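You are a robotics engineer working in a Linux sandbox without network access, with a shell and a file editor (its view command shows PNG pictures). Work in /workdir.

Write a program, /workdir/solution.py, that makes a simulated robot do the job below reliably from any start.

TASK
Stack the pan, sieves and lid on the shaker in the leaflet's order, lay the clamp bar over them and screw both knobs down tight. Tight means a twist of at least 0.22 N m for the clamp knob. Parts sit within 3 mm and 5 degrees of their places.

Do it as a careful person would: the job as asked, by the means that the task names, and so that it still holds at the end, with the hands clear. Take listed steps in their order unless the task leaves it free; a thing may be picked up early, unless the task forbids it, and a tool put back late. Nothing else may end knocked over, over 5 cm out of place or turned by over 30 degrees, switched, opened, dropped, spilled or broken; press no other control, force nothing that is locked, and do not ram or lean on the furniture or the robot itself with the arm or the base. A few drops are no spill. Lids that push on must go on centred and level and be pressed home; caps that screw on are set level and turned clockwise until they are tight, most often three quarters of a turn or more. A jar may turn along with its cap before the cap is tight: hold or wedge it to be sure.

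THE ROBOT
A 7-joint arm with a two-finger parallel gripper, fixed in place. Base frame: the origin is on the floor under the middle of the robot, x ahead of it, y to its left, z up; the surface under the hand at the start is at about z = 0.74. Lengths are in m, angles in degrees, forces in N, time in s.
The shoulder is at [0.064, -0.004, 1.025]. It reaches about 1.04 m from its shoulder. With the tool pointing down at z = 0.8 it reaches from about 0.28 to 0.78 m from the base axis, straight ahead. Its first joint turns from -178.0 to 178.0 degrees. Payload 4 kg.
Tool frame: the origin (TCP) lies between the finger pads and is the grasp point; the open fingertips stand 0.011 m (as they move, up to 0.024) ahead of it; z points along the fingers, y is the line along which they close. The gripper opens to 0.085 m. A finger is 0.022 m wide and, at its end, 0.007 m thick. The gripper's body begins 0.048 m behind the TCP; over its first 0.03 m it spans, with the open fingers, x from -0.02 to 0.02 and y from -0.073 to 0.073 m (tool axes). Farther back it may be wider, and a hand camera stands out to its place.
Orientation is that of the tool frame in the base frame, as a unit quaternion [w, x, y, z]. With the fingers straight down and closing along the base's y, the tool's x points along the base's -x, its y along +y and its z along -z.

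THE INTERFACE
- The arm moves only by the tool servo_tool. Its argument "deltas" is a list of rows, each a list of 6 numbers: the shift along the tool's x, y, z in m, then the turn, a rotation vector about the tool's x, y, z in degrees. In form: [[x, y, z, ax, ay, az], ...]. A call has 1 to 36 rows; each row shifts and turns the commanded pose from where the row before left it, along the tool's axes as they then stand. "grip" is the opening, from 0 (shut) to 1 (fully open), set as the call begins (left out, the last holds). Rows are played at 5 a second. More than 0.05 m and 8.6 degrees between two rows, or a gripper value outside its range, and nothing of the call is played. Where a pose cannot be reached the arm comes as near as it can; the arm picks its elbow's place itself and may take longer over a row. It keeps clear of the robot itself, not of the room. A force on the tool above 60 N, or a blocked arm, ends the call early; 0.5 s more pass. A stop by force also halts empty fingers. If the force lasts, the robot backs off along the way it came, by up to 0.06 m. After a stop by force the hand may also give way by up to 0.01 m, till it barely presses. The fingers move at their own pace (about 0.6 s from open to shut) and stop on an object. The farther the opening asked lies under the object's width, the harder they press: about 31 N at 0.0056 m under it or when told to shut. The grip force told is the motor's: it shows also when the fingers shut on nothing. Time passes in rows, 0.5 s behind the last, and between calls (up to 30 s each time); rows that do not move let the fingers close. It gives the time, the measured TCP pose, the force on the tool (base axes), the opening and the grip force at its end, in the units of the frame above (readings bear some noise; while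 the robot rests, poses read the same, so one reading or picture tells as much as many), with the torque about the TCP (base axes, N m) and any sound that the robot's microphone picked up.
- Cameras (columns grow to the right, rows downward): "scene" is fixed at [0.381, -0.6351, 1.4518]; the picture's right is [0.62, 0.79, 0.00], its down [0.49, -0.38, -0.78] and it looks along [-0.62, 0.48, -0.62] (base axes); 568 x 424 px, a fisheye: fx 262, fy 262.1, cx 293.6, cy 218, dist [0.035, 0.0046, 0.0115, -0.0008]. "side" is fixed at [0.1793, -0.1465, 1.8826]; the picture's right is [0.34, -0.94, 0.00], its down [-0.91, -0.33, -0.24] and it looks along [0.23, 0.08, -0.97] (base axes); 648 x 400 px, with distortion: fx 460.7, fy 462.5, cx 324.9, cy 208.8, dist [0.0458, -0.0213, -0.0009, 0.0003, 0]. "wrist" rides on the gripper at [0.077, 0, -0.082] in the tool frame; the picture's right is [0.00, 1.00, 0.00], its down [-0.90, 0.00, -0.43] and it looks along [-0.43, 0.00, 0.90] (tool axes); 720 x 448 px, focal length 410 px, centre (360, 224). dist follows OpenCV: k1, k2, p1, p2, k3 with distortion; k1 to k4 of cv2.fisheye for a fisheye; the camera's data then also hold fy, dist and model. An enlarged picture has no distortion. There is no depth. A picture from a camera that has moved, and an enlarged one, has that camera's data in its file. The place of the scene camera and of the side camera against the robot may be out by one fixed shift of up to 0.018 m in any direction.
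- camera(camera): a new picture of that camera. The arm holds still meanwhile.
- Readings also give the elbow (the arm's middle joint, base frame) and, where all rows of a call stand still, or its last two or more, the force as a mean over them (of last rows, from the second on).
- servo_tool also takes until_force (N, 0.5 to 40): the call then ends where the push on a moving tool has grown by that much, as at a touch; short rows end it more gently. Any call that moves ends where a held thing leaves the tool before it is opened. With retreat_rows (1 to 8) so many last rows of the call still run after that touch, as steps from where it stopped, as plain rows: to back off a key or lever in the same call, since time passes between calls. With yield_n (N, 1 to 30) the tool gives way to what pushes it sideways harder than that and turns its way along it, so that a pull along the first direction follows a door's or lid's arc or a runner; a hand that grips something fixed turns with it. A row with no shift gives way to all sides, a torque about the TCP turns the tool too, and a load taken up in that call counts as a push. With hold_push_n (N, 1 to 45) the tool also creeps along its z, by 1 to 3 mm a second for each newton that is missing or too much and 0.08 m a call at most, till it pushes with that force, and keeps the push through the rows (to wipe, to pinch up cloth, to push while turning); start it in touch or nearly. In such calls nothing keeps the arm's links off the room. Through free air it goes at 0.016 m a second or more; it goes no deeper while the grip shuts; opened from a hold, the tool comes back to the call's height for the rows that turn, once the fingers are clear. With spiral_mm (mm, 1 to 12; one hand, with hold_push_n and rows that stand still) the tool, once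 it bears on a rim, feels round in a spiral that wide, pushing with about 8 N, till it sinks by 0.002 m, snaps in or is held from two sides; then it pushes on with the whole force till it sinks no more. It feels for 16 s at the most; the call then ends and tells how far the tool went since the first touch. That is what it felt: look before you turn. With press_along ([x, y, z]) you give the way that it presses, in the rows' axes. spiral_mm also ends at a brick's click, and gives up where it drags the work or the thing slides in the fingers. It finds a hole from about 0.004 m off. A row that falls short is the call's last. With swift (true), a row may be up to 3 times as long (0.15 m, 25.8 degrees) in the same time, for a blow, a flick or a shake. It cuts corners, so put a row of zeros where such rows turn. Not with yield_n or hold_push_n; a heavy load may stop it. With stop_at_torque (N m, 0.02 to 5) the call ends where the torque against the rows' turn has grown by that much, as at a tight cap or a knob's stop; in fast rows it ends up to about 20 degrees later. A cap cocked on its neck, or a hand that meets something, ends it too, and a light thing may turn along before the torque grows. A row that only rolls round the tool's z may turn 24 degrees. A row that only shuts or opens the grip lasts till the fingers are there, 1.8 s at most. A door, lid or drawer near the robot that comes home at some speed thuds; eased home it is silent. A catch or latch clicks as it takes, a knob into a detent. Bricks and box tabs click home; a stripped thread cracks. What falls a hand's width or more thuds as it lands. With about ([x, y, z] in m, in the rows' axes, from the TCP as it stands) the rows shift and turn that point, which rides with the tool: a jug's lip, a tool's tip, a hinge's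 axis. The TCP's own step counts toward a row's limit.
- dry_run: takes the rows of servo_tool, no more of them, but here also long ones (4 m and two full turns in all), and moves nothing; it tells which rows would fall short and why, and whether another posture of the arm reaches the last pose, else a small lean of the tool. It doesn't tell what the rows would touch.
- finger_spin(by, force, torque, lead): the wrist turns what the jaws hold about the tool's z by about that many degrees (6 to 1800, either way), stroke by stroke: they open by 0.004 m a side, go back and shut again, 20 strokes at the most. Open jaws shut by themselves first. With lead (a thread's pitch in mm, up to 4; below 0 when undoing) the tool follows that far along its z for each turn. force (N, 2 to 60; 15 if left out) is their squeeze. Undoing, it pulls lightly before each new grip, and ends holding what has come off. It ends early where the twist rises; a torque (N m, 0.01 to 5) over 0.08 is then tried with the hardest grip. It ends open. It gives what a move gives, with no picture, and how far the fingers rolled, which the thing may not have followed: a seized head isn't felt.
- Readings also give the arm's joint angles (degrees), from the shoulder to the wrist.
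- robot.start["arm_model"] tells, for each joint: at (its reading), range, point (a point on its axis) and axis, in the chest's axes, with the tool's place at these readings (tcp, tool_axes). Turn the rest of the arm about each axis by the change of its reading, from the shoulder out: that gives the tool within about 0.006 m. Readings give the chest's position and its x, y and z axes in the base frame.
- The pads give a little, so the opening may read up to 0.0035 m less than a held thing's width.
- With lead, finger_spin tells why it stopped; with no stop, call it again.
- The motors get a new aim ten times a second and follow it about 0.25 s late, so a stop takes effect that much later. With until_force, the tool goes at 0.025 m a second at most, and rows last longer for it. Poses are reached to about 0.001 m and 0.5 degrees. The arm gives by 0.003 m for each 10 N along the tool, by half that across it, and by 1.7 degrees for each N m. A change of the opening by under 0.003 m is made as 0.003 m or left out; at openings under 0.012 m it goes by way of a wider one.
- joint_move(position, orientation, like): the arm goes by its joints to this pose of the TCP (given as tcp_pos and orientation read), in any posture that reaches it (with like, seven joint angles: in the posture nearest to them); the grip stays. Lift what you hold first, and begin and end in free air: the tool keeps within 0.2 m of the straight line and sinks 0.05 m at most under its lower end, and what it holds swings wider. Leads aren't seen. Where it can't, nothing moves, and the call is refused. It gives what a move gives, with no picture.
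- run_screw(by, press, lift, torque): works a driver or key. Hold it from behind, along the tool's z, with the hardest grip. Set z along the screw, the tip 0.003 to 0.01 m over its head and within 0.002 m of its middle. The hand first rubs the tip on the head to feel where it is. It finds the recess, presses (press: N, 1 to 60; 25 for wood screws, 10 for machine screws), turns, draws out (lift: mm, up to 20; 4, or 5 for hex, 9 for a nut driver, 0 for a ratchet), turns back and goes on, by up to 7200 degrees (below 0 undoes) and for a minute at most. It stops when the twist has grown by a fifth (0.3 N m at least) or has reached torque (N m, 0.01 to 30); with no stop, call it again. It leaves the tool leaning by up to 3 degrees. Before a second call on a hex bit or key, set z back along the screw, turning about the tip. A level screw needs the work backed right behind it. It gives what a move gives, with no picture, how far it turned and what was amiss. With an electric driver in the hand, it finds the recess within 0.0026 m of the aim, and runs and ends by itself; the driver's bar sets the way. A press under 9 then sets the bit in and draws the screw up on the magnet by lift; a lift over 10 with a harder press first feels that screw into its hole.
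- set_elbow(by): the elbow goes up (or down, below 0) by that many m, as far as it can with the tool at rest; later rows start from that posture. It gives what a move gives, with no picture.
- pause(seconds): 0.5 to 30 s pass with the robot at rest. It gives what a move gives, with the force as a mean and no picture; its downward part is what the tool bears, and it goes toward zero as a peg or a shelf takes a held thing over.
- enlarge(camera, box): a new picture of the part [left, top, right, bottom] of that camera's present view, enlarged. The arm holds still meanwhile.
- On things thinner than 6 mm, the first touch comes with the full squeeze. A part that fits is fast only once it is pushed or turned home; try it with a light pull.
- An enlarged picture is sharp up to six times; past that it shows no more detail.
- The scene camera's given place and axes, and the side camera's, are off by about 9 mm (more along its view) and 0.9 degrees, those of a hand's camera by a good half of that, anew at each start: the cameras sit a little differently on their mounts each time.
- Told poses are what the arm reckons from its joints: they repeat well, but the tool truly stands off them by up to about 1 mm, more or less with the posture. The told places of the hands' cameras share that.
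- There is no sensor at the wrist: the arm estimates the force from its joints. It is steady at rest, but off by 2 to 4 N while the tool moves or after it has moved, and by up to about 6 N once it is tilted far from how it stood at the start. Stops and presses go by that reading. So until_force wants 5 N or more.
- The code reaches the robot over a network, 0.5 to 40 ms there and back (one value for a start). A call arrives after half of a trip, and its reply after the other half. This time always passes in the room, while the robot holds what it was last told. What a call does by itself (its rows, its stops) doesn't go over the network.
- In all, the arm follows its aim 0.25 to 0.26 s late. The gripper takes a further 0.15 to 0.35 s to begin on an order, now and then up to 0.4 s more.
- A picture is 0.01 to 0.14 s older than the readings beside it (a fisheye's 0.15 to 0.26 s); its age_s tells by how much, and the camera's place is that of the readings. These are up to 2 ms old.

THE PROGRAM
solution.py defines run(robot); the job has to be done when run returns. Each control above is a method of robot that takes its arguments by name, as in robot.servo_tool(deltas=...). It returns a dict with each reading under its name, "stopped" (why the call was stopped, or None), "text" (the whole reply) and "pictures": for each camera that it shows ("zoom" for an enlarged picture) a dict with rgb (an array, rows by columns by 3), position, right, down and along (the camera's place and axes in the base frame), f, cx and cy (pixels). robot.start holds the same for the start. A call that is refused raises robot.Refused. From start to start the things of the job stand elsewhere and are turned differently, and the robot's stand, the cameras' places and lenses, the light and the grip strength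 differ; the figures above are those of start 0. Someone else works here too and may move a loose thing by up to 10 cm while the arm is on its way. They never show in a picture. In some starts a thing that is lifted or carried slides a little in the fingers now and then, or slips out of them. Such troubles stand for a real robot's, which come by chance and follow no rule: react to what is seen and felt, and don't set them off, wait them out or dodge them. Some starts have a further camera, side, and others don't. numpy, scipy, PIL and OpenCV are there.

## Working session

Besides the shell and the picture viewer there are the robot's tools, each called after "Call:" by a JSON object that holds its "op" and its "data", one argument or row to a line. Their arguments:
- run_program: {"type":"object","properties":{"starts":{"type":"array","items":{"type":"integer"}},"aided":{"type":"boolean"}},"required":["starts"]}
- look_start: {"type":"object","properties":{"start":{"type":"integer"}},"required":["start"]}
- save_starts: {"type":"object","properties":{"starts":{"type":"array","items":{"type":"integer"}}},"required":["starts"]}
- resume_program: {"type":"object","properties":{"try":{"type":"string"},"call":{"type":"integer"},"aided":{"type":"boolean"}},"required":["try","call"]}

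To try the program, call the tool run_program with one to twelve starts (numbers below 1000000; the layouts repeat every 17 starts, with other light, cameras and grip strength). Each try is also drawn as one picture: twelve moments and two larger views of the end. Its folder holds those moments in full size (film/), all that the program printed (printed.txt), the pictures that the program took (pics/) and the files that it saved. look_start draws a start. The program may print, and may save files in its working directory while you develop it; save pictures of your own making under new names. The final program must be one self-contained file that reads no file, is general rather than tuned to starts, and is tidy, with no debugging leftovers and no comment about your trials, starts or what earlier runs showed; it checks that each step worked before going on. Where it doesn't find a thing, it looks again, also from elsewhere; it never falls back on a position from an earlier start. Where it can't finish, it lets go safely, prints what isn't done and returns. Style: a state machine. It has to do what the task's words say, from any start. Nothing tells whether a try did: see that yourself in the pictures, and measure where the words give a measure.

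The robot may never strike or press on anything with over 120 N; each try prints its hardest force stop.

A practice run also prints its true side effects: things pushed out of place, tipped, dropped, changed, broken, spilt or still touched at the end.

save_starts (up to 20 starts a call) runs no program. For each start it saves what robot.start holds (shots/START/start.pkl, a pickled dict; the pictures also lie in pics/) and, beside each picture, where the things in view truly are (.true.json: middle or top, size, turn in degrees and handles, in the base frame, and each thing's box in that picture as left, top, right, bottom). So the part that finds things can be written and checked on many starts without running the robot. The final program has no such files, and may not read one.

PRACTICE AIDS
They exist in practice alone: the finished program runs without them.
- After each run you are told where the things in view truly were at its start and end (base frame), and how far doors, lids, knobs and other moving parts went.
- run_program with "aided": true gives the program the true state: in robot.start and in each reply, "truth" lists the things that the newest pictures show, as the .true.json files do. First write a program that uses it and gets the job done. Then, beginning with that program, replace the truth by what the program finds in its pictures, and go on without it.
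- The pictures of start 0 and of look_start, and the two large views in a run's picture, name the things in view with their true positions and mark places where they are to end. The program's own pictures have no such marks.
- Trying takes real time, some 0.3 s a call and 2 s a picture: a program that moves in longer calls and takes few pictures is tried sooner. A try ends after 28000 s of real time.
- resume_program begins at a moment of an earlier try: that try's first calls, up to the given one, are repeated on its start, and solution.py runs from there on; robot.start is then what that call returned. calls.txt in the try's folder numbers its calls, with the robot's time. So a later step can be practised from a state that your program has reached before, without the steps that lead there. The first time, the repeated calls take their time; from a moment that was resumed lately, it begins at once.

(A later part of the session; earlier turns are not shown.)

View /workdir/v/a.png

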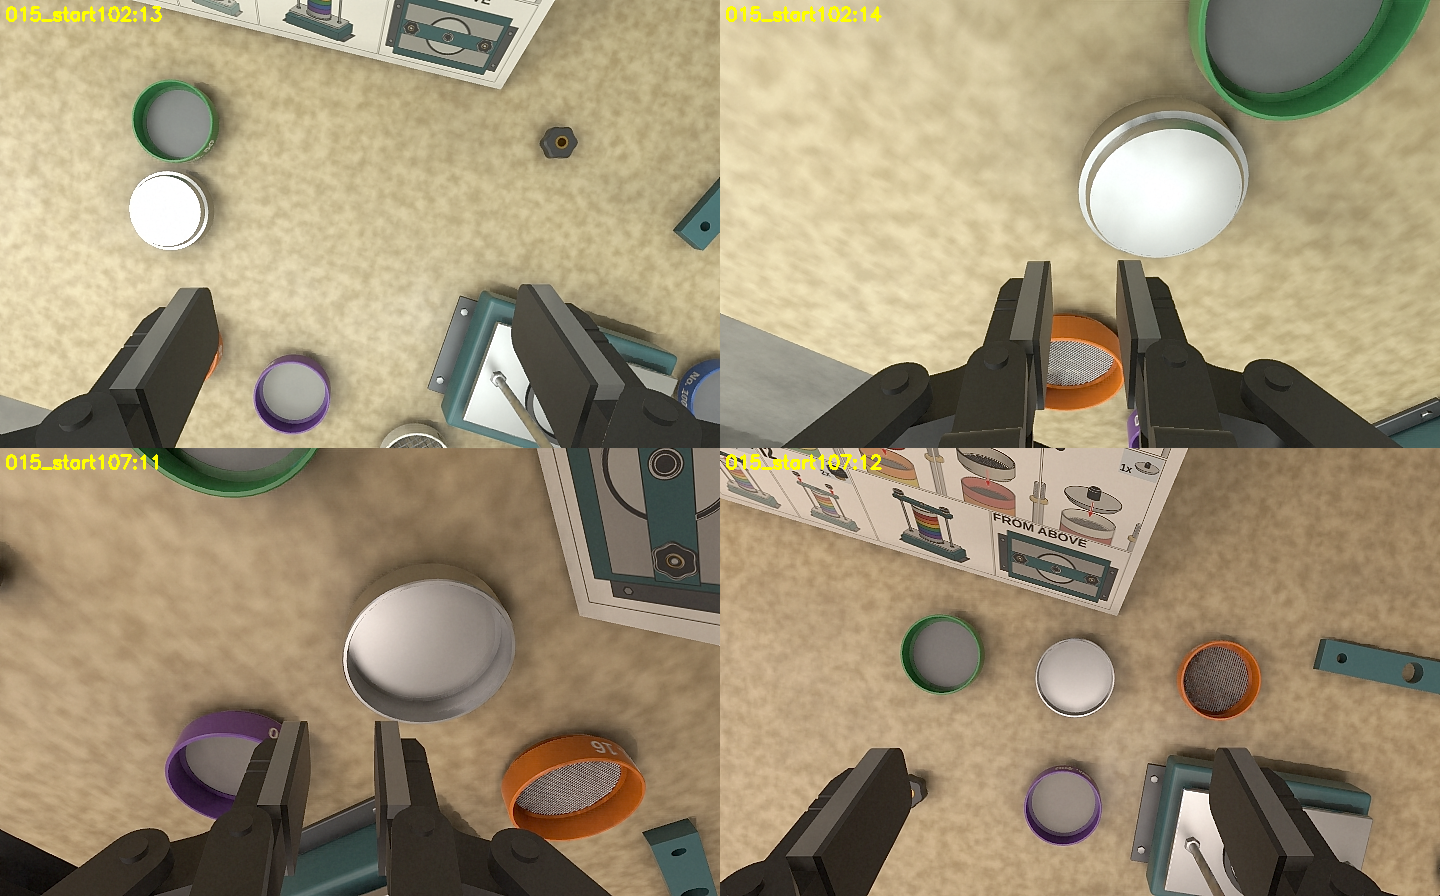

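```bash
cd /workdir && ls && wc -l src/* && cat mk.sh && cat src/a_base.py src/b_view.py
```

```text
__pycache__
dev
mk.sh
pics
runs
shots
solution.py
src
start0
v
  120 src/a_base.py
  288 src/b_view.py
  280 src/c_find.py
  183 src/d_plan.py
   89 src/e_arm.py
  415 src/f_job.py
 1375 total
#!/bin/bash
# mk.sh | mk.sh final | mk.sh resume RUN CALL [experiment.py] | mk.sh with extra.py
cd /workdir
if [ "$1" = final ]; then cat src/*.py > solution.py; else cat src/*.py dev/foot.py > solution.py; fi
if [ "$1" = resume ]; then python3 -c "
import pickle,base64; s=pickle.load(open('runs/$2/snaps.pkl','rb'))[$3]; print('_RESUME =', ($3, base64.b64encode(s).decode()))" >> solution.py; [ -n "$4" ] && cat $4 >> solution.py; fi
if [ "$1" = with ]; then cat $2 >> solution.py; fi
python3 -m py_compile solution.py && wc -l solution.py
"""Builds the sieve stack on the shaker, lays the clamp bar over it and screws both knobs tight.

Everything is found with the wrist camera, whose mount is calibrated first on the bench's grain
and on the fingertips. Lengths are in m and angles in degrees. A pose is [x, y, z, heading, lean,
cant]; with all three angles at zero, the z axis of a part points up and that of the tool down.
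"""
from dataclasses import dataclass, replace
from enum import Enum, auto
from functools import lru_cache

import cv2
import numpy as np
from scipy.optimize import least_squares, linear_sum_assignment
from scipy.spatial import ConvexHull
from scipy.spatial.transform import Rotation

# Sizes of the parts. Heights count from a part's foot.
RIM_OUT, RIM_IN, MESH_RADIUS = 0.040, 0.038, 0.0337
SIEVE_HIGH, SIEVE_FOOT, MESH_HIGH = 0.025, 0.007, 0.0076
LID_RADIUS, LID_DISC, LID_HIGH, LID_GRIP, LID_CAP = 0.0394, 0.0103, 0.028, 0.009, 0.0065
BAR_HALF, BAR_HIGH, BAR_HOLE, BAR_EYE = np.array([0.095, 0.016]), 0.012, 0.0052, 0.011
KNOB_HIGH, KNOB_HUB, KNOB_RADIUS, KNOB_LOBE, KNOB_BORE, KNOB_BRASS = 0.0215, 0.0093, 0.0157, 0.001, 0.00416, 0.00619
# Sizes of the shaker and the leaflet. Heights count from the bench.
PLATE_HALF, PLATE, SEAT_TOP, SEAT_IN, SEAT_OUT = np.array([0.09, 0.055]), 0.056, 0.0605, 0.0375, 0.0436
ROD_SPAN, ROD_RADIUS, ROD_TOP, COLLAR_RADIUS, COLLAR_TOP = 0.075, 0.004, 0.237, 0.009, 0.211
LEAFLET_WIDE, LEAFLET_LONG, LEAFLET_SLOPE, LEAFLET_DEEP = 0.42, 0.303, 60.0, 0.195
BENCH_ABOUT, WORK_AREA = 0.74, np.array([[0.1, -0.8], [1.05, 0.7]])

# Colours as log(red / green), log(blue / green) in white light.
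SIEVES = {'purple': (0.35, 0.56), 'blue': (-0.28, 0.54), 'green': (-0.55, -0.49), 'yellow': (0.22, -1.24),
          'orange': (0.72, -0.69), 'red': (1.05, -0.15), 'white': (0.0, 0.0)}
WOOD, TEAL, BRASS = np.float32([0.11, -0.24]), np.float32([-0.47, 0.08]), np.float32([0.2, -0.8])
TOOL_DOWN = np.diag([1.0, -1.0, -1.0])
UP = np.array([0.0, 0.0, 1.0])


# ---------------------------------------------------------------- geometry

def wrap(angle, period=360.0):
    return (angle + period / 2) % period - period / 2


def turn(heading, lean=0.0, cant=0.0):
    h, l, c = np.radians([heading, -lean, cant])
    ch, sh, cl, sl, cc, sc = np.cos(h), np.sin(h), np.cos(l), np.sin(l), np.cos(c), np.sin(c)
    return np.array([[ch * cl, ch * sl * sc - sh * cc, ch * sl * cc + sh * sc],
                     [sh * cl, sh * sl * sc + ch * cc, sh * sl * cc - ch * sc],
                     [-sl, cl * sc, cl * cc]])


def frame(pose):
    """The 4 x 4 matrix of a pose."""
    matrix = np.eye(4)
    matrix[:3, :3], matrix[:3, 3] = turn(*pose[3:]), pose[:3]
    return matrix


def pose_of(matrix):
    heading, pitch, cant = Rotation.from_matrix(matrix[:3, :3]).as_euler('ZYX', degrees=True)
    return np.r_[matrix[:3, 3], heading, -pitch, cant]


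def carried(matrix, points):
    return np.asarray(points) @ matrix[:3, :3].T + matrix[:3, 3]


def local(matrix, points):
    return (np.asarray(points) - matrix[:3, 3]) @ matrix[:3, :3]


def raised(pose, by):
    return np.asarray(pose, float) + [0, 0, by, 0, 0, 0]


def tilt_of(pose):
    return np.degrees(np.arccos(np.clip(turn(*pose[3:])[2, 2], -1, 1)))


def circle(radius, height=0.0, centre=(0.0, 0.0), count=60):
    """Points of a level circle, their tangents and their outward directions."""
    angle = np.arange(count) * 2 * np.pi / count
    out = np.stack([np.cos(angle), np.sin(angle), np.zeros(count)], 1)
    return radius * out + [*centre, height], np.cross(UP, out), out


def segment(start, end, count=12):
    """Points of a straight edge, clear of its ends, and their tangents."""
    start, end = np.asarray(start, float), np.asarray(end, float)
    points = start + np.linspace(0.08, 0.92, count)[:, None] * (end - start)
    return points, np.tile((end - start) / np.linalg.norm(end - start), (count, 1))


def corners(xs, ys, zs):
    return np.array([[x, y, z] for x in xs for y in ys for z in zs])


def prism(radius, low, high, centre=(0.0, 0.0)):
    """The corners of a twelve-sided prism round an upright cylinder."""
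    return np.concatenate([circle(1.035 * radius, height, centre, 12)[0] for height in (low, high)])


# ---------------------------------------------------------------- the hand

def tip_depth(gap):
    """How far the fingertips stand below the TCP: they swing on links as the hand opens."""
    swing = np.arcsin(gap / 0.114 - 0.103)
    return 0.024 + 0.057 * (np.cos(swing) - 0.995)


def finger_solids(gap):
    """Corners of convex pieces that enclose the fingers, in the axes of the tool's pose."""
    tip, inner = -tip_depth(gap), gap / 2
    solids = []
    for side in (-1, 1):
        pad = corners((-0.011, 0.011), (side * inner, side * (inner + 0.007)), (tip, tip + 0.038))
        back = corners((-0.009, 0.009), (side * inner, side * (inner + 0.014)), (tip + 0.008, tip + 0.04))
        link = np.r_[corners((-0.019, 0.019), (side * inner, side * (inner + 0.027)), (tip + 0.041,)),
                     corners((-0.019, 0.019), (side * 0.01, side * (0.066 + 0.12 * gap)), (0.058 - 0.3 * gap, 0.09))]
        solids += [pad, back, link]
    return solids


# ---------------------------------------------------------------- pictures

FINE = 0.25     # pixels between the samples across an edge


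class View:
    """A wrist picture with the camera's pose; mount is its correction in the camera's own axes."""

    def __init__(self, picture, tool, gap, mount):
        self.rgb, self.tool, self.gap = picture['rgb'], tool, gap
        self.focal, self.centre = picture['f'], np.array([picture['cx'], picture['cy']])
        axes = np.array([picture['right'], picture['down'], picture['along']]).T
        self.told = np.array(picture['position']), Rotation.from_matrix(axes).as_matrix()
        self.tone = cv2.GaussianBlur(np.sqrt(self.rgb.astype(np.float32)), (0, 0), 0.6)
        soft = np.log(cv2.GaussianBlur(self.rgb.astype(np.float32), (0, 0), 1.0) + 6)
        self.hue, self.light = soft[..., ::2] - soft[..., 1:2], soft.mean(2)
        self.remount(mount)

    def remount(self, mount):
        self.eye = self.told[0] + self.told[1] @ mount[:3]
        self.axes = self.told[1] @ Rotation.from_rotvec(mount[3:6]).as_matrix()

    def pixels(self, points):
        seen = (np.asarray(points) - self.eye) @ self.axes
        return self.centre + self.focal * seen[..., :2] / np.maximum(seen[..., 2:], 1e-3)

    def on_level(self, pixels, height):
        """Where the rays through these pixels meet a level plane."""
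        flat = (np.asarray(pixels, float) - self.centre) / self.focal
        rays = flat @ self.axes[:, :2].T + self.axes[:, 2]
        return self.eye + rays * ((height - self.eye[2]) / rays[..., 2:])

    def read(self, image, points):
        """An image's values where these points are seen, and zero outside the picture."""
        pixels = self.pixels(points).astype(np.float32)
        if pixels.ndim == 2:
            return cv2.remap(image, pixels[None], None, cv2.INTER_LINEAR)[0]
        return cv2.remap(image, pixels, None, cv2.INTER_LINEAR)

    def clear_of(self, solids=()):
        """A mask of the pixels that neither the fingers nor these convex solids cover."""
        mask = np.ones(self.rgb.shape[:2], np.float32)
        fingers = [carried(self.tool, solid) for solid in finger_solids(self.gap)]
        for solid in [*fingers, *solids]:
            hull = cv2.convexHull(np.clip(self.pixels(solid), -2e4, 2e4).astype(np.int32))
            cv2.fillConvexPoly(mask, hull, 0)
        return cv2.erode(mask, np.ones((7, 7)), borderValue=0)

    def balance(self, wood):
        """Takes the light's colour out of the hue, and measures lightness against the bench's."""
        self.bench = (np.linalg.norm((self.hue - wood) * [2, 1], axis=2) < 0.17).astype(np.float32)
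        self.hue = self.hue - wood + WOOD
        lit = self.light[(self.bench > 0) & (self.clear_of() > 0)]
        self.light = self.light - (np.percentile(lit, 60) if lit.size > 5000 else np.percentile(self.light, 70))

    def like(self, colour):
        """From 0 to 1 for each pixel: how near it is to this colour."""
        return np.exp(-(colour_miss(self.hue, colour) / 0.15) ** 2)


def colour_miss(hue, colour):
    """The distance of a hue from a colour, which gloss may pale and shade may deepen."""
    colour = np.float32(colour)
    depth = np.clip(hue @ colour / max(colour @ colour, 1e-6), 0.6, 1.8)
    return np.linalg.norm(hue - depth[..., None] * colour, axis=-1)


def wood_hue(views):
    """The bench's hue in this light: the commonest warm colour in these pictures."""
    hues = np.concatenate([view.hue[::4, ::4][view.light[::4, ::4] > 4] for view in views])
    warm = hues[hues[:, 0] - hues[:, 1] > np.percentile(hues[:, 0] - hues[:, 1], 60)]
    return np.median(warm, 0).astype(np.float32)


class Chart:
    """A raster of a level plane, with rows along x, on which several views are laid over one another."""

    def __init__(self, views, masks, area, height, step=0.00125):
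        self.views, self.origin, self.step = views, np.r_[area[0], height], step
        self.shape = tuple(int(count) for count in (area[1] - area[0]) / self.step)
        self.weights = [self.lay(view, mask) / (view.eye[2] - height) ** 2 for view, mask in zip(views, masks)]
        self.seen = (sum(self.weights) > 0.5).astype(np.float32)

    def lay(self, view, image):
        seen = view.axes.T @ np.column_stack([(0, self.step, 0), (self.step, 0, 0), self.origin - view.eye])
        homography = np.vstack([view.focal * seen[:2] + view.centre[:, None] * seen[2], seen[2]])
        return cv2.warpPerspective(image, homography, self.shape[::-1], flags=cv2.INTER_LINEAR | cv2.WARP_INVERSE_MAP)

    def blend(self, layers):
        return sum(layer * weight for layer, weight in zip(layers, self.weights)) / (sum(self.weights) + 1e-3)

    def mean(self, image_of):
        return self.blend(self.lay(view, np.float32(image_of(view))) for view in self.views)

    def offsets(self, reach):
        """The x and y of the cells of a square kernel."""
        line = np.arange(-int(reach / self.step) - 1, int(reach / self.step) + 2, dtype=np.float32) * self.step
        return np.meshgrid(line, line, indexing='ij')

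    def average(self, layer, kernel, weight=1.0):
        """A layer's weighted mean under a kernel round each cell; it fades where most of that is unseen."""
        kernel = np.float32(kernel) / np.sum(kernel)
        seen = np.maximum(cv2.filter2D(self.seen, -1, kernel, borderType=cv2.BORDER_CONSTANT), 0.6)
        return cv2.filter2D(layer, -1, np.float32(kernel * weight), borderType=cv2.BORDER_CONSTANT) / seen

    def in_ring(self, layer, inner, outer):
        radius = np.hypot(*self.offsets(outer))
        return self.average(layer, (radius >= inner) & (radius <= outer))

    def round_edges(self, inner, outer):
        """From 0 to 1 for each cell: how well edges run round it between these radii."""
        slopes = []
        for view in self.views:
            tone = self.lay(view, view.tone)
            dx, dy = (cv2.Sobel(tone, -1, *order, scale=0.125) for order in ((0, 1), (1, 0)))
            xx, yy, xy = (cv2.transform(product, np.ones((1, 3))) for product in (dx * dx, dy * dy, dx * dy))
            slopes.append(np.stack([xx - yy, 2 * xy]) / (xx + yy + 0.1))
        x, y = self.offsets(outer)
        ring, angle = (np.hypot(x, y) >= inner) & (np.hypot(x, y) <= outer), 2 * np.arctan2(y, x)
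        return sum(self.average(layer, ring, wave(angle)) for layer, wave in zip(self.blend(slopes), (np.cos, np.sin)))

    def peaks(self, score, least, apart):
        """The x and y of the score's summits, the highest first."""
        score, places = score.copy(), []
        while score.max() > least and len(places) < 20:
            row, column = np.unravel_index(score.argmax(), score.shape)
            places.append(self.origin[:2] + self.step * np.array([row, column]))
            cv2.circle(score, (int(column), int(row)), int(apart / self.step), 0, -1)
        return places


def edge_profiles(view, points, tangents, offsets, rising):
    """For each model point, its normal in the picture, and how sure an edge is at these offsets along it."""
    pixels = view.pixels(points)
    along = view.pixels(points + 1e-4 * tangents) - pixels
    along /= np.linalg.norm(along, axis=1, keepdims=True) + 1e-12
    normal = along[:, ::-1] * [1, -1]
    comb = pixels[:, None] + np.r_[offsets[0] - FINE, offsets, offsets[-1] + FINE][:, None] * normal[:, None]
    tone = np.mean([cv2.remap(view.tone, (comb + shift * along[:, None]).astype(np.float32), None, cv2.INTER_CUBIC,
                              borderMode=cv2.BORDER_REPLICATE) for shift in range(-3, 4)], 0)
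    slope = cv2.GaussianBlur(tone[:, 2:] - tone[:, :-2], (7, 1), 1.5) / (2 * FINE)
    strength = slope.mean(2).clip(0) * 1.7 if rising else np.linalg.norm(slope, axis=2)
    peaks = strength * (strength >= cv2.dilate(strength, np.ones((1, 7))))
    return normal, peaks ** 2 / (peaks ** 2 + 0.2 ** 2)


def blurred_edges(edges, blur):
    """For each offset, the surest edge near it, faded by its distance; and that distance in pixels."""
    shifts = np.arange(-int(2.5 * blur / FINE), int(2.5 * blur / FINE) + 1)
    padded = np.pad(edges, ((0, 0), (shifts[-1], shifts[-1])))
    near = np.lib.stride_tricks.sliding_window_view(padded, len(shifts), 1) * np.exp(-0.5 * (shifts * FINE / blur) ** 2)
    return near.max(2), shifts[near.argmax(2)] * FINE


def best_steps(edges, slopes, taken, blurs):
    """The further steps of a pose that lay most model points on edges, and the share that they lay there.

    slopes tells how far each step moves each point along its normal. A swarm of trials is narrowed
    down over the blurs, since a plain descent would catch on a neighbouring edge.
    """
    rows, size = np.arange(len(edges)), len(taken)
    chance = np.random.default_rng(0)

    def columns(steps):
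        return np.clip(np.rint(steps @ slopes.T / FINE).astype(int) + edges.shape[1] // 2, 0, edges.shape[1] - 1)

    best, scatter = np.zeros((100, size)), 2.0 * blurs[0]
    for blur in blurs:
        shape = np.linalg.cholesky(np.linalg.inv(slopes.T @ slopes / (len(edges) * scatter ** 2) + np.eye(size)))
        trials = np.r_[best, (best + chance.normal(size=(30, *best.shape)) @ shape.T).reshape(-1, size)]
        sure, pull = blurred_edges(edges, blur)
        best = trials[np.argsort(0.004 * ((trials + taken) ** 2).sum(1) - sure[rows, columns(trials)].mean(1))[:100]]
        scatter = 0.4 * blur
    steps = best[0]
    for _ in range(4):
        at = columns(steps)
        weights, aims = sure[rows, at] ** 2, (at - edges.shape[1] // 2) * FINE + pull[rows, at]
        steps = np.linalg.solve(slopes.T * weights @ slopes + np.eye(size), slopes.T @ (weights * aims) - taken)
    return steps, sure[rows, columns(steps)].mean()


def fit_outline(views, masks, outline, pose, spread, reach, pivot=None, rising=False):
    """Fits a pose to the edges that lie within reach pixels. Returns it, and the share of points on edges.

    outline(eye) gives the points and tangents of the edges that show from a place in the thing's
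    own axes. spread tells how far the pose may be off, along and about the axes of the pivot
    frame, which is its own if none is given.
    """
    pivot = frame(pose) if pivot is None else pivot
    rest, moves = np.linalg.inv(pivot) @ frame(pose), np.diag(np.asarray(spread, float))[np.flatnonzero(spread)]
    taken, share = np.zeros(len(moves)), 0.0

    def placed(steps):
        return pivot @ frame(steps @ moves) @ rest

    for blurs in (np.geomspace(max(reach / 5, 1.5), 0.8, 5), (1.0, 0.7, 0.7)):
        offsets = FINE * np.arange(-int(reach / FINE), int(reach / FINE) + 1)
        matrix, edges, slopes = placed(taken), [], []
        for view, mask in zip(views, masks):
            points, tangents = outline(local(matrix, view.eye))
            shown = view.read(mask, carried(matrix, points)) > 0.9
            if shown.sum() >= 4:
                points, tangents = points[shown], tangents[shown] @ matrix[:3, :3].T
                normal, profiles = edge_profiles(view, carried(matrix, points), tangents, offsets, rising)
                moved = [view.pixels(carried(placed(taken + 0.01 * step), points)) for step in np.eye(len(moves))]
                slopes.append(100 * ((moved - view.pixels(carried(matrix, points))) * normal).sum(2).T)
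                edges.append(profiles)
        if sum(map(len, edges)) < 20:
            return np.array(pose, float), 0.0
        steps, share = best_steps(np.concatenate(edges), np.concatenate(slopes), taken, blurs)
        taken, reach = taken + steps, 5
    return pose_of(placed(taken)), share


# ---------------------------------------------------------------- calibration

def level_grid(low, high, height, step):
    x, y = np.meshgrid(np.arange(low[0], high[0], step), np.arange(low[1], high[1], step), indexing='ij')
    return np.stack([x, y, np.full_like(x, height)], -1)


def grain_matches(views, bench, search):
    """Pairs of pixels in two views that show the same patch of the bench's grain."""
    step, half = 0.0012, 16
    grid = level_grid((0.1, -0.8), (1.0, 0.6), bench, step)
    grains, usable, matches = [], [], []
    for view in views:
        light = view.read(np.log(view.rgb.mean(2, dtype=np.float32) + 6), grid)
        grains.append(cv2.GaussianBlur(light, (0, 0), 1.0) - cv2.GaussianBlur(light, (0, 0), 5.0))
        bare = view.read(view.bench * (view.light > -0.7), grid)
        usable.append(cv2.blur(bare, (45, 45))[48:-48:28, 48:-48:28] > 0.985)
    for i, j in zip(*np.triu_indices(len(views), 1)):
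        pairs = []
        for a, b in np.argwhere(usable[i] & usable[j]) * 28 + 48:
            wide = half + search
            score = cv2.matchTemplate(grains[j][a - wide:a + wide + 1, b - wide:b + wide + 1],
                                      grains[i][a - half:a + half + 1, b - half:b + half + 1], cv2.TM_CCOEFF_NORMED)
            k, m = np.unravel_index(score.argmax(), score.shape)
            if score[k, m] > 0.7 and 0 < min(k, m) and max(k, m) < 2 * search:
                shift = [at - search + 0.5 * (line[0] - line[2]) / min(line[0] - 2 * line[1] + line[2], -1e-6)
                         for at, line in ((k, score[k - 1:k + 2, m]), (m, score[k, m - 1:m + 2]))]
                pairs.append([views[i].pixels(grid[a, b]), views[j].pixels(grid[a, b] + step * np.r_[shift, 0])])
        if len(pairs) > 3:
            matches.append((views[i], views[j], np.array(pairs)))
    return matches


def fingertip_edges(gap):
    """The edges of the two pads that stand against the background, running with it on their left."""
    tip, edges = -tip_depth(gap), []
    for side in (-1, 1):
        y = side * gap / 2
        ends = [((0.006, y, tip), (-0.006, y, tip)), ((-0.011, y, tip + 0.008), (-0.011, y, tip + 0.024)),
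                ((0.0101, y + side * 0.0055, tip + 0.0022), (0.0101, y + side * 0.0015, tip + 0.0022))]
        edges += [segment(*pair[::side], 8) for pair in ends]
    return [np.concatenate(column) for column in zip(*edges)]


def calibrate(views, mount, bench):
    """The camera's mount and the bench's height that make the views agree; None if they cannot."""
    def misses(mount, bench):
        for view in views:
            view.remount(mount)
        return np.concatenate([(one.on_level(pairs[:, 0], bench) - other.on_level(pairs[:, 1], bench))[:, :2]
                               for one, other, pairs in matches]).ravel() * 1000

    def solve(function, first):
        return least_squares(function, first, loss='soft_l1', f_scale=0.5, x_scale=1e-3).x

    for search in (30, 4):
        matches = grain_matches(views, bench, search)
        if sum(len(match[2]) for match in matches) < 60:
            return None
        *mount, bench = solve(lambda x: np.r_[misses(x[:6], x[6]), 30 * x[:6]], np.r_[mount, bench])
        mount = np.array(mount)
        misses(mount, bench)
    view = views[-1]
    own_tone, view.tone = view.tone, np.sort([other.tone for other in views], 0)[len(views) // 2:].mean(0)
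    hand, share = fit_outline([view], [np.ones_like(view.light)], lambda eye: fingertip_edges(view.gap),
                              pose_of(view.tool), [0.002, 0.002, 0.003, 0, 0, 0], 10, rising=True)
    view.tone = own_tone
    if share > 0.6:
        told = np.median([(other.tool[:3, 3] - other.told[0]) @ other.told[1] for other in views], 0)
        mount[:3] += told - (hand[:3] - view.told[0]) @ view.told[1]
        bench = solve(lambda x: misses(mount, x[0]), [bench])[0]
    return (mount, bench) if np.median(np.abs(misses(mount, bench))) < 1.5 else None
```

```bash
cd /workdir && cat src/c_find.py
```

```text
# ---------------------------------------------------------------- outlines

def joined(*edges):
    return tuple(np.concatenate(column) for column in zip(*edges))


def arc(eye, radius, height, side=0, centre=(0.0, 0.0), count=60):
    """A level circle, or its half that faces the eye (side 1) or faces away (side -1)."""
    points, tangents, out = circle(radius, height, centre, count)
    chosen = side * ((eye - points) * out).sum(1) >= 0
    return points[chosen], tangents[chosen]


def flanks(eye, radius, low, high, centre=(0.0, 0.0), count=8):
    """The two lines in which an upright cylinder is outlined."""
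    across = np.cross(UP, np.r_[eye[:2] - centre, 0])
    across *= radius / (np.linalg.norm(across) + 1e-9)
    return joined(*(segment(np.r_[centre, low] + side * across, np.r_[centre, high] + side * across, count)
                    for side in (-1, 1)))


def rectangle(half, height, count=16):
    x, y = half
    ring = [(x, y, height), (-x, y, height), (-x, -y, height), (x, -y, height)]
    return joined(*(segment(ring[i - 1], ring[i], count if i % 2 else max(4, int(count * y / x))) for i in range(4)))


def pan_outline(eye):
    return joined(arc(eye, RIM_OUT, SIEVE_HIGH - 0.001, -1, count=90), arc(eye, RIM_IN, SIEVE_HIGH, count=90),
                  arc(eye, RIM_OUT, SIEVE_FOOT - 0.0004, 1, count=90))


def sieve_outline(eye):
    mesh, tangents = arc(eye, MESH_RADIUS, MESH_HIGH)
    at_rim = mesh + (eye - mesh) * (SIEVE_HIGH - MESH_HIGH) / (eye[2] - MESH_HIGH)
    shown = np.linalg.norm(at_rim[:, :2], axis=1) < RIM_IN - 0.002
    return joined(pan_outline(eye), (mesh[shown], tangents[shown]))


def lid_outline(eye):
    return joined(arc(eye, LID_RADIUS, LID_DISC, count=90), arc(eye, LID_CAP, LID_HIGH, count=24),
                  arc(eye, LID_GRIP - 0.0003, LID_DISC - 0.0005, 1, count=24))


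def bar_outline(eye):
    holes = [arc(eye, BAR_HOLE, BAR_HIGH, 0, (side * ROD_SPAN, 0), 16) for side in (-1, 1)]
    return joined(rectangle(BAR_HALF, BAR_HIGH, 24), arc(eye, BAR_EYE, BAR_HIGH, count=30), *holes)


def knob_outline(eye):
    _, forward, out = circle(1.0, count=72)
    angle = 6 * np.arctan2(out[:, 1:2], out[:, :1])
    radius = KNOB_RADIUS + KNOB_LOBE * np.cos(angle)
    points, tangents = radius * out, radius * forward - 6 * KNOB_LOBE * np.sin(angle) * out
    tangents /= np.linalg.norm(tangents, axis=1, keepdims=True)
    near = ((eye - points) * np.cross(tangents, UP)).sum(1, keepdims=True) > 0
    points += np.where(near, KNOB_HUB * UP, (KNOB_HIGH - 0.0012) * UP - 0.0007 * out)
    return joined((points, tangents), arc(eye, KNOB_BORE, KNOB_HIGH, count=24), arc(eye, KNOB_BRASS, KNOB_HIGH, count=24))


def shaker_outline(eye):
    rods = [flanks(eye, ROD_RADIUS, PLATE + 0.02, ROD_TOP, (side * ROD_SPAN, 0), 16) for side in (-1, 1)]
    return joined(arc(eye, SEAT_OUT, SEAT_TOP, -1), arc(eye, SEAT_OUT, PLATE, 1), arc(eye, SEAT_IN, SEAT_TOP, 1),
                  arc(eye, SEAT_IN, PLATE, -1), rectangle(PLATE_HALF, PLATE), *rods)


def on_leaflet(across, up):
    """A point of the leaflet's face, by its shares of the width from the left and of the length from the foot."""
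    slope = np.radians(LEAFLET_SLOPE)
    return np.stack([up * LEAFLET_LONG * np.cos(slope), (0.5 - across) * LEAFLET_WIDE, up * LEAFLET_LONG * np.sin(slope)], -1)


def leaflet_solid(pose):
    return carried(frame(pose), np.r_[corners((0, LEAFLET_DEEP), (-LEAFLET_WIDE / 2, LEAFLET_WIDE / 2), (0,)),
                                      [on_leaflet(0, 1), on_leaflet(1, 1)]])


def rod_solids(pose):
    return [carried(frame(pose), prism(*size, (side * ROD_SPAN, 0))) for side in (-1, 1)
            for size in ((ROD_RADIUS, PLATE, ROD_TOP), (COLLAR_RADIUS, COLLAR_TOP - 0.01, COLLAR_TOP))]


def shaker_solids(pose):
    body = np.r_[corners((-0.1, 0.1), (-0.078, 0.078), (0, 0.04)), corners((-0.118, 0.118), (-0.055, 0.055), (0,)),
                 corners((-0.09, 0.09), (-0.055, 0.055), (SEAT_TOP,))]
    return [carried(frame(pose), body), *rod_solids(pose)]


# ---------------------------------------------------------------- the shaker and the leaflet

def find_shaker(views, bench):
    """The shaker's pose on the bench, with its x axis through the rods; None if it is not seen."""
    masks = [view.clear_of() for view in views]
    chart = Chart(views, masks, WORK_AREA, bench + SEAT_TOP - 0.002)
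    light, teal = chart.mean(lambda view: view.light), chart.mean(lambda view: view.like(TEAL))
    dark = np.minimum(chart.in_ring(light, 0.02, 0.033), chart.in_ring(light, 0.047, 0.053)) - chart.in_ring(light, 0.038, 0.043)
    score = dark.clip(0, 0.5) * chart.in_ring(teal, 0.06, 0.11).clip(0, 0.2) * 10
    for place in chart.peaks(score, 0.15, 0.05):
        collars, _, out = circle(ROD_SPAN, bench + COLLAR_TOP - 0.003, place, 180)
        brass = sum(view.read(cv2.blur(view.like(BRASS) * (1 - view.bench), (11, 11)), collars) for view in views)
        x, y, _ = out[(brass + np.roll(brass, 90)).argmax()]
        pose, share = fit_outline(views, masks, shaker_outline, [*place, bench, np.degrees(np.arctan2(y, x)), 0, 0],
                                  [0.004, 0.004, 0, 4, 0, 0], 12)
        if share > 0.4:
            return pose
    return None


def find_leaflet(views, bench):
    """The pose of the middle of the leaflet's foot, with its x axis to the back; None if it is not seen."""
    masks = [view.clear_of() for view in views]
    chart = Chart(views, masks, WORK_AREA + [[0, -0.1], [0, 0.1]], bench, 0.004)
    wood = chart.mean(lambda view: view.bench)
    paper = chart.mean(lambda view: (1 - view.bench) * (view.light > -0.45))
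    x, y = chart.offsets(LEAFLET_WIDE / 2 + 0.03)
    best = 0.0, None
    for heading in np.arange(-42.0, 42.1, 1.5):
        back, across = np.tensordot(turn(heading)[:2, :2].T, [x, y], 1)
        within, foot, front = np.abs(across) < LEAFLET_WIDE / 2, (back > 0) & (back < 0.012), (back < 0) & (back > -0.015)
        beside = ~within & foot & (np.abs(across) < LEAFLET_WIDE / 2 + 0.03)
        score = (chart.average(paper, within & foot) * chart.average(wood, within & front)
                 * (1 - 0.5 * chart.average(paper, beside)) * np.cos(np.radians(heading)) ** 2)
        if score.max() > best[0]:
            best = score.max(), np.array([*chart.peaks(score, 0.0, 2.0)[0], bench, heading, 0, 0])
    return best[1] if best[0] > 0.3 else None


def read_order(view, leaflet):
    """The sieves' colours in the order of the leaflet's panels 3 to 9; None if they are not clear."""
    across, up = np.meshgrid(np.linspace(-0.05, 0.05, 15), np.linspace(-0.04, 0.04, 11))
    panels = np.stack([on_leaflet(0.12 + 0.192 * (panel % 5) + across, 0.76 - 0.29 * (panel // 5) + up).reshape(-1, 3)
                       for panel in range(2, 2 + len(SIEVES))])
    hues = view.read(view.hue, carried(frame(leaflet), panels))
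    shown = view.read(view.clear_of(), carried(frame(leaflet), panels))
    nearest = np.argmin([colour_miss(hues, colour) for colour in SIEVES.values()], 0)
    shares = np.stack([((nearest == index) * shown).mean(1) for index in range(len(SIEVES))], 1)
    rows, columns = linear_sum_assignment(shares, maximize=True)
    return [list(SIEVES)[column] for column in columns] if shares[rows, columns].min() > 0.12 else None


# ---------------------------------------------------------------- loose parts

@dataclass(frozen=True, eq=False)
class Kind:
    """A shape of part, and how it is gripped."""
    outline: object
    solid: np.ndarray
    radius: float
    period: float       # the turn after which it looks the same; 0 if it is round
    aside: float        # from its axis to the line of the grip
    tips: float         # from its foot up to the fingertips
    width: float        # the fingers' gap when they hold it
    opening: float      # their gap when they come and go
    leans: tuple
    cants: tuple


LEANS = (0, 10, -10, 20, -20, 28, -28, 36)
SIEVE = Kind(sieve_outline, prism(RIM_OUT, 0, SIEVE_HIGH), RIM_OUT, 0, 0.0385, 0.012, 0.0035, 0.02, LEANS, (0,))
PAN = replace(SIEVE, outline=pan_outline)
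LID = Kind(lid_outline, np.r_[prism(RIM_OUT, 0, LID_DISC), prism(LID_GRIP, 0, LID_HIGH)], RIM_OUT, 0,
           0.0, 0.014, 0.018, 0.038, LEANS, (0,))
BAR = Kind(bar_outline, corners(*np.outer(BAR_HALF, (-1, 1)), (0, BAR_HIGH)), BAR_HALF[1], 180,
           0.0, 0.002, 0.032, 0.046, LEANS, (0, 5, -5, 10, -10, 15, -15))
KNOB = Kind(knob_outline, prism(KNOB_RADIUS + KNOB_LOBE, 0, KNOB_HIGH), KNOB_RADIUS + KNOB_LOBE, 60,
            0.0, 0.007, 0.0296, 0.046, LEANS, (0,))


@dataclass
class Sighting:
    """A part as seen; doubts tells for each name that it may have how badly the name fits."""
    kind: Kind
    pose: np.ndarray
    share: float
    doubts: dict


def sampled(views, masks, image_of, points):
    """The median of what the views show at these points; None where too little of them is seen."""
    values = np.concatenate([view.read(image_of(view), points)[view.read(mask, points) > 0.9]
                             for view, mask in zip(views, masks)])
    return np.median(values, 0) if len(values) >= 0.25 * len(points) else None


def settle(views, masks, kind, pose):
    """Fits a part that stands about at this pose."""
    return fit_outline(views, masks, kind.outline, pose, [0.002, 0.002, 0.0005, 8 if kind.period else 0, 0, 0], 8)


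def fit_held(view, kind, hold):
    """Fits a part that lies about so in the fingers: it may have slid along the pads and turned between them."""
    pinch = view.tool @ frame([0, 0, 0.006 - tip_depth(kind.width), 0, 0, 0])
    return fit_outline([view], [view.clear_of()], kind.outline, pose_of(view.tool @ hold),
                       [0.002, 0.0006, 0.002, 1.5, 3, 1.2 + max(kind.cants) / 8], 24, pinch)


def fit_seated(view, kind, pose):
    """Fits a part that sits about at this pose on the shaker, perhaps askew; a knob only upright on its rod."""
    if kind is not KNOB:
        return fit_outline([view], [view.clear_of()], kind.outline, pose, [0.003, 0.003, 0.003, 2 if kind.period else 0, 3, 3], 24)
    fits = [fit_outline([view], [view.clear_of()], kind.outline, raised(np.r_[pose[:3], heading, 0, 0], rise),
                        [0.0004, 0.0004, 0.003, 8, 0, 0], 12) for heading in (0, 20, 40) for rise in (0, 0.007, 0.014)]
    return max(fits, key=lambda fit: fit[1])


def sieve_doubts(views, masks, pose):
    """Tells the sieves by the wall's colour, and the pan from the white sieve by its bright, smooth floor."""
    wall = carried(frame(pose), circle(0.0365, 0.016)[0])
    floor = carried(frame(pose), np.concatenate([circle(r, MESH_HIGH, count=20)[0] for r in (0.006, 0.012, 0.018, 0.022)]))
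    hue, light = (sampled(views, masks, image_of, wall) for image_of in (lambda view: view.hue, lambda view: view.light))
    floor_light = sampled(views, masks, lambda view: view.light, floor)
    rough = sampled(views, masks, lambda view: np.abs(view.tone - cv2.GaussianBlur(view.tone, (0, 0), 2))[..., 1], floor)
    if hue is None or floor_light is None:
        return {}
    doubts = {f'{name} sieve': colour_miss(hue, colour) / 0.25 for name, colour in SIEVES.items()}
    meshed = np.clip((light - floor_light - 0.1) / 0.4, -0.6, 0.6) + np.clip(np.log(rough / 0.07) / 1.2, -0.6, 0.6)
    doubts['pan'] = doubts['white sieve'] + max(meshed, 0)
    doubts['white sieve'] += max(-meshed, 0)
    return doubts


def find_round(views, masks, area, floor):
    """Sieves, pan and lid that stand at this height."""
    found = []
    chart = Chart(views, masks, area, floor + LID_DISC)
    light = chart.mean(lambda view: view.light)
    grip = (chart.in_ring(light, 0.022, 0.036) - chart.in_ring(light, 0.0, 0.008)) / 0.5
    for place in chart.peaks(chart.round_edges(0.0385, 0.0415) * grip.clip(0, 1), 0.35, 0.04):
        found.append(Sighting(LID, *settle(views, masks, LID, [*place, floor, 0, 0, 0]), {'lid': 0.0}))
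    chart = Chart(views, masks, area, floor + SIEVE_HIGH)
    for place in chart.peaks(chart.round_edges(0.037, 0.041), 0.42, 0.04):
        pose, share = settle(views, masks, SIEVE, [*place, floor, 0, 0, 0])
        found.append(Sighting(SIEVE, pose, share, sieve_doubts(views, masks, pose)))
    return found


def find_knobs(views, masks, area, floor):
    chart = Chart(views, masks, area, floor + KNOB_HIGH)
    dark = chart.mean(lambda view: np.clip(-view.light / 0.4, 0, 1) * view.like((0, 0)))
    warm = chart.mean(lambda view: np.clip(view.hue[..., 0] - view.hue[..., 1], 0, 0.5) / 0.5)
    score = (chart.in_ring(dark, 0.008, 0.013) * (1 - chart.in_ring(dark, 0.024, 0.03))
             * np.minimum(1.5 * chart.in_ring(warm, 0.004, 0.006), 1))
    return [Sighting(KNOB, *max((settle(views, masks, KNOB, [*place, floor, heading, 0, 0]) for heading in (0, 20, 40)),
                                key=lambda fit: fit[1]), {'knob': 0.0}) for place in chart.peaks(score, 0.25, 0.025)]


def find_bars(views, masks, area, floor):
    chart = Chart(views, masks, area, floor + BAR_HIGH - 0.002)
    teal = cv2.morphologyEx(np.uint8(chart.mean(lambda view: view.like(TEAL)) > 0.4), cv2.MORPH_OPEN, np.ones((3, 3)))
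    teal = cv2.morphologyEx(teal, cv2.MORPH_CLOSE, np.ones((9, 9)))
    found = []
    for contour in cv2.findContours(teal, cv2.RETR_EXTERNAL, cv2.CHAIN_APPROX_SIMPLE)[0]:
        box = chart.origin[:2] + chart.step * cv2.boxPoints(cv2.minAreaRect(contour))[:, ::-1]
        short, long = sorted((box[1] - box[0], box[2] - box[1]), key=np.linalg.norm)
        length, heading = np.linalg.norm(long), np.degrees(np.arctan2(long[1], long[0]))
        if 0.11 < length < 0.22 and 0.022 < np.linalg.norm(short) < 0.05:
            unseen = long * (BAR_HALF[0] / length - 0.5)
            fits = [settle(views, masks, BAR, [*(box.mean(0) + side * unseen), floor, heading, 0, 0]) for side in (0, -1, 1)]
            found.append(Sighting(BAR, *max(fits, key=lambda fit: fit[1]), {'bar': 0.0}))
    return found


def on_wood(views, masks, sighting):
    """Whether a fair part of what lies round a sighting is the bench."""
    around = carried(frame(sighting.pose), circle(sighting.kind.radius + 0.018)[0])
    wood = np.concatenate([view.read(view.bench, around)[view.read(mask, around) > 0.9] for view, mask in zip(views, masks)])
    return len(wood) > 0 and wood.mean() > 0.25


def find_parts(views, masks, area, floor):
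    """All parts that stand on the bench; of two that would overlap, the one that fits better."""
    found = [sighting for finder in (find_round, find_knobs, find_bars) for sighting in finder(views, masks, area, floor)]
    kept = []
    for one in sorted(found, key=lambda sighting: -sighting.share):
        apart = all(np.linalg.norm(one.pose[:2] - other.pose[:2]) > 0.8 * (one.kind.radius + other.kind.radius) for other in kept)
        if apart and one.share > (0.48 if one.kind is KNOB else 0.38) and on_wood(views, masks, one):
            kept.append(one)
    return kept
```

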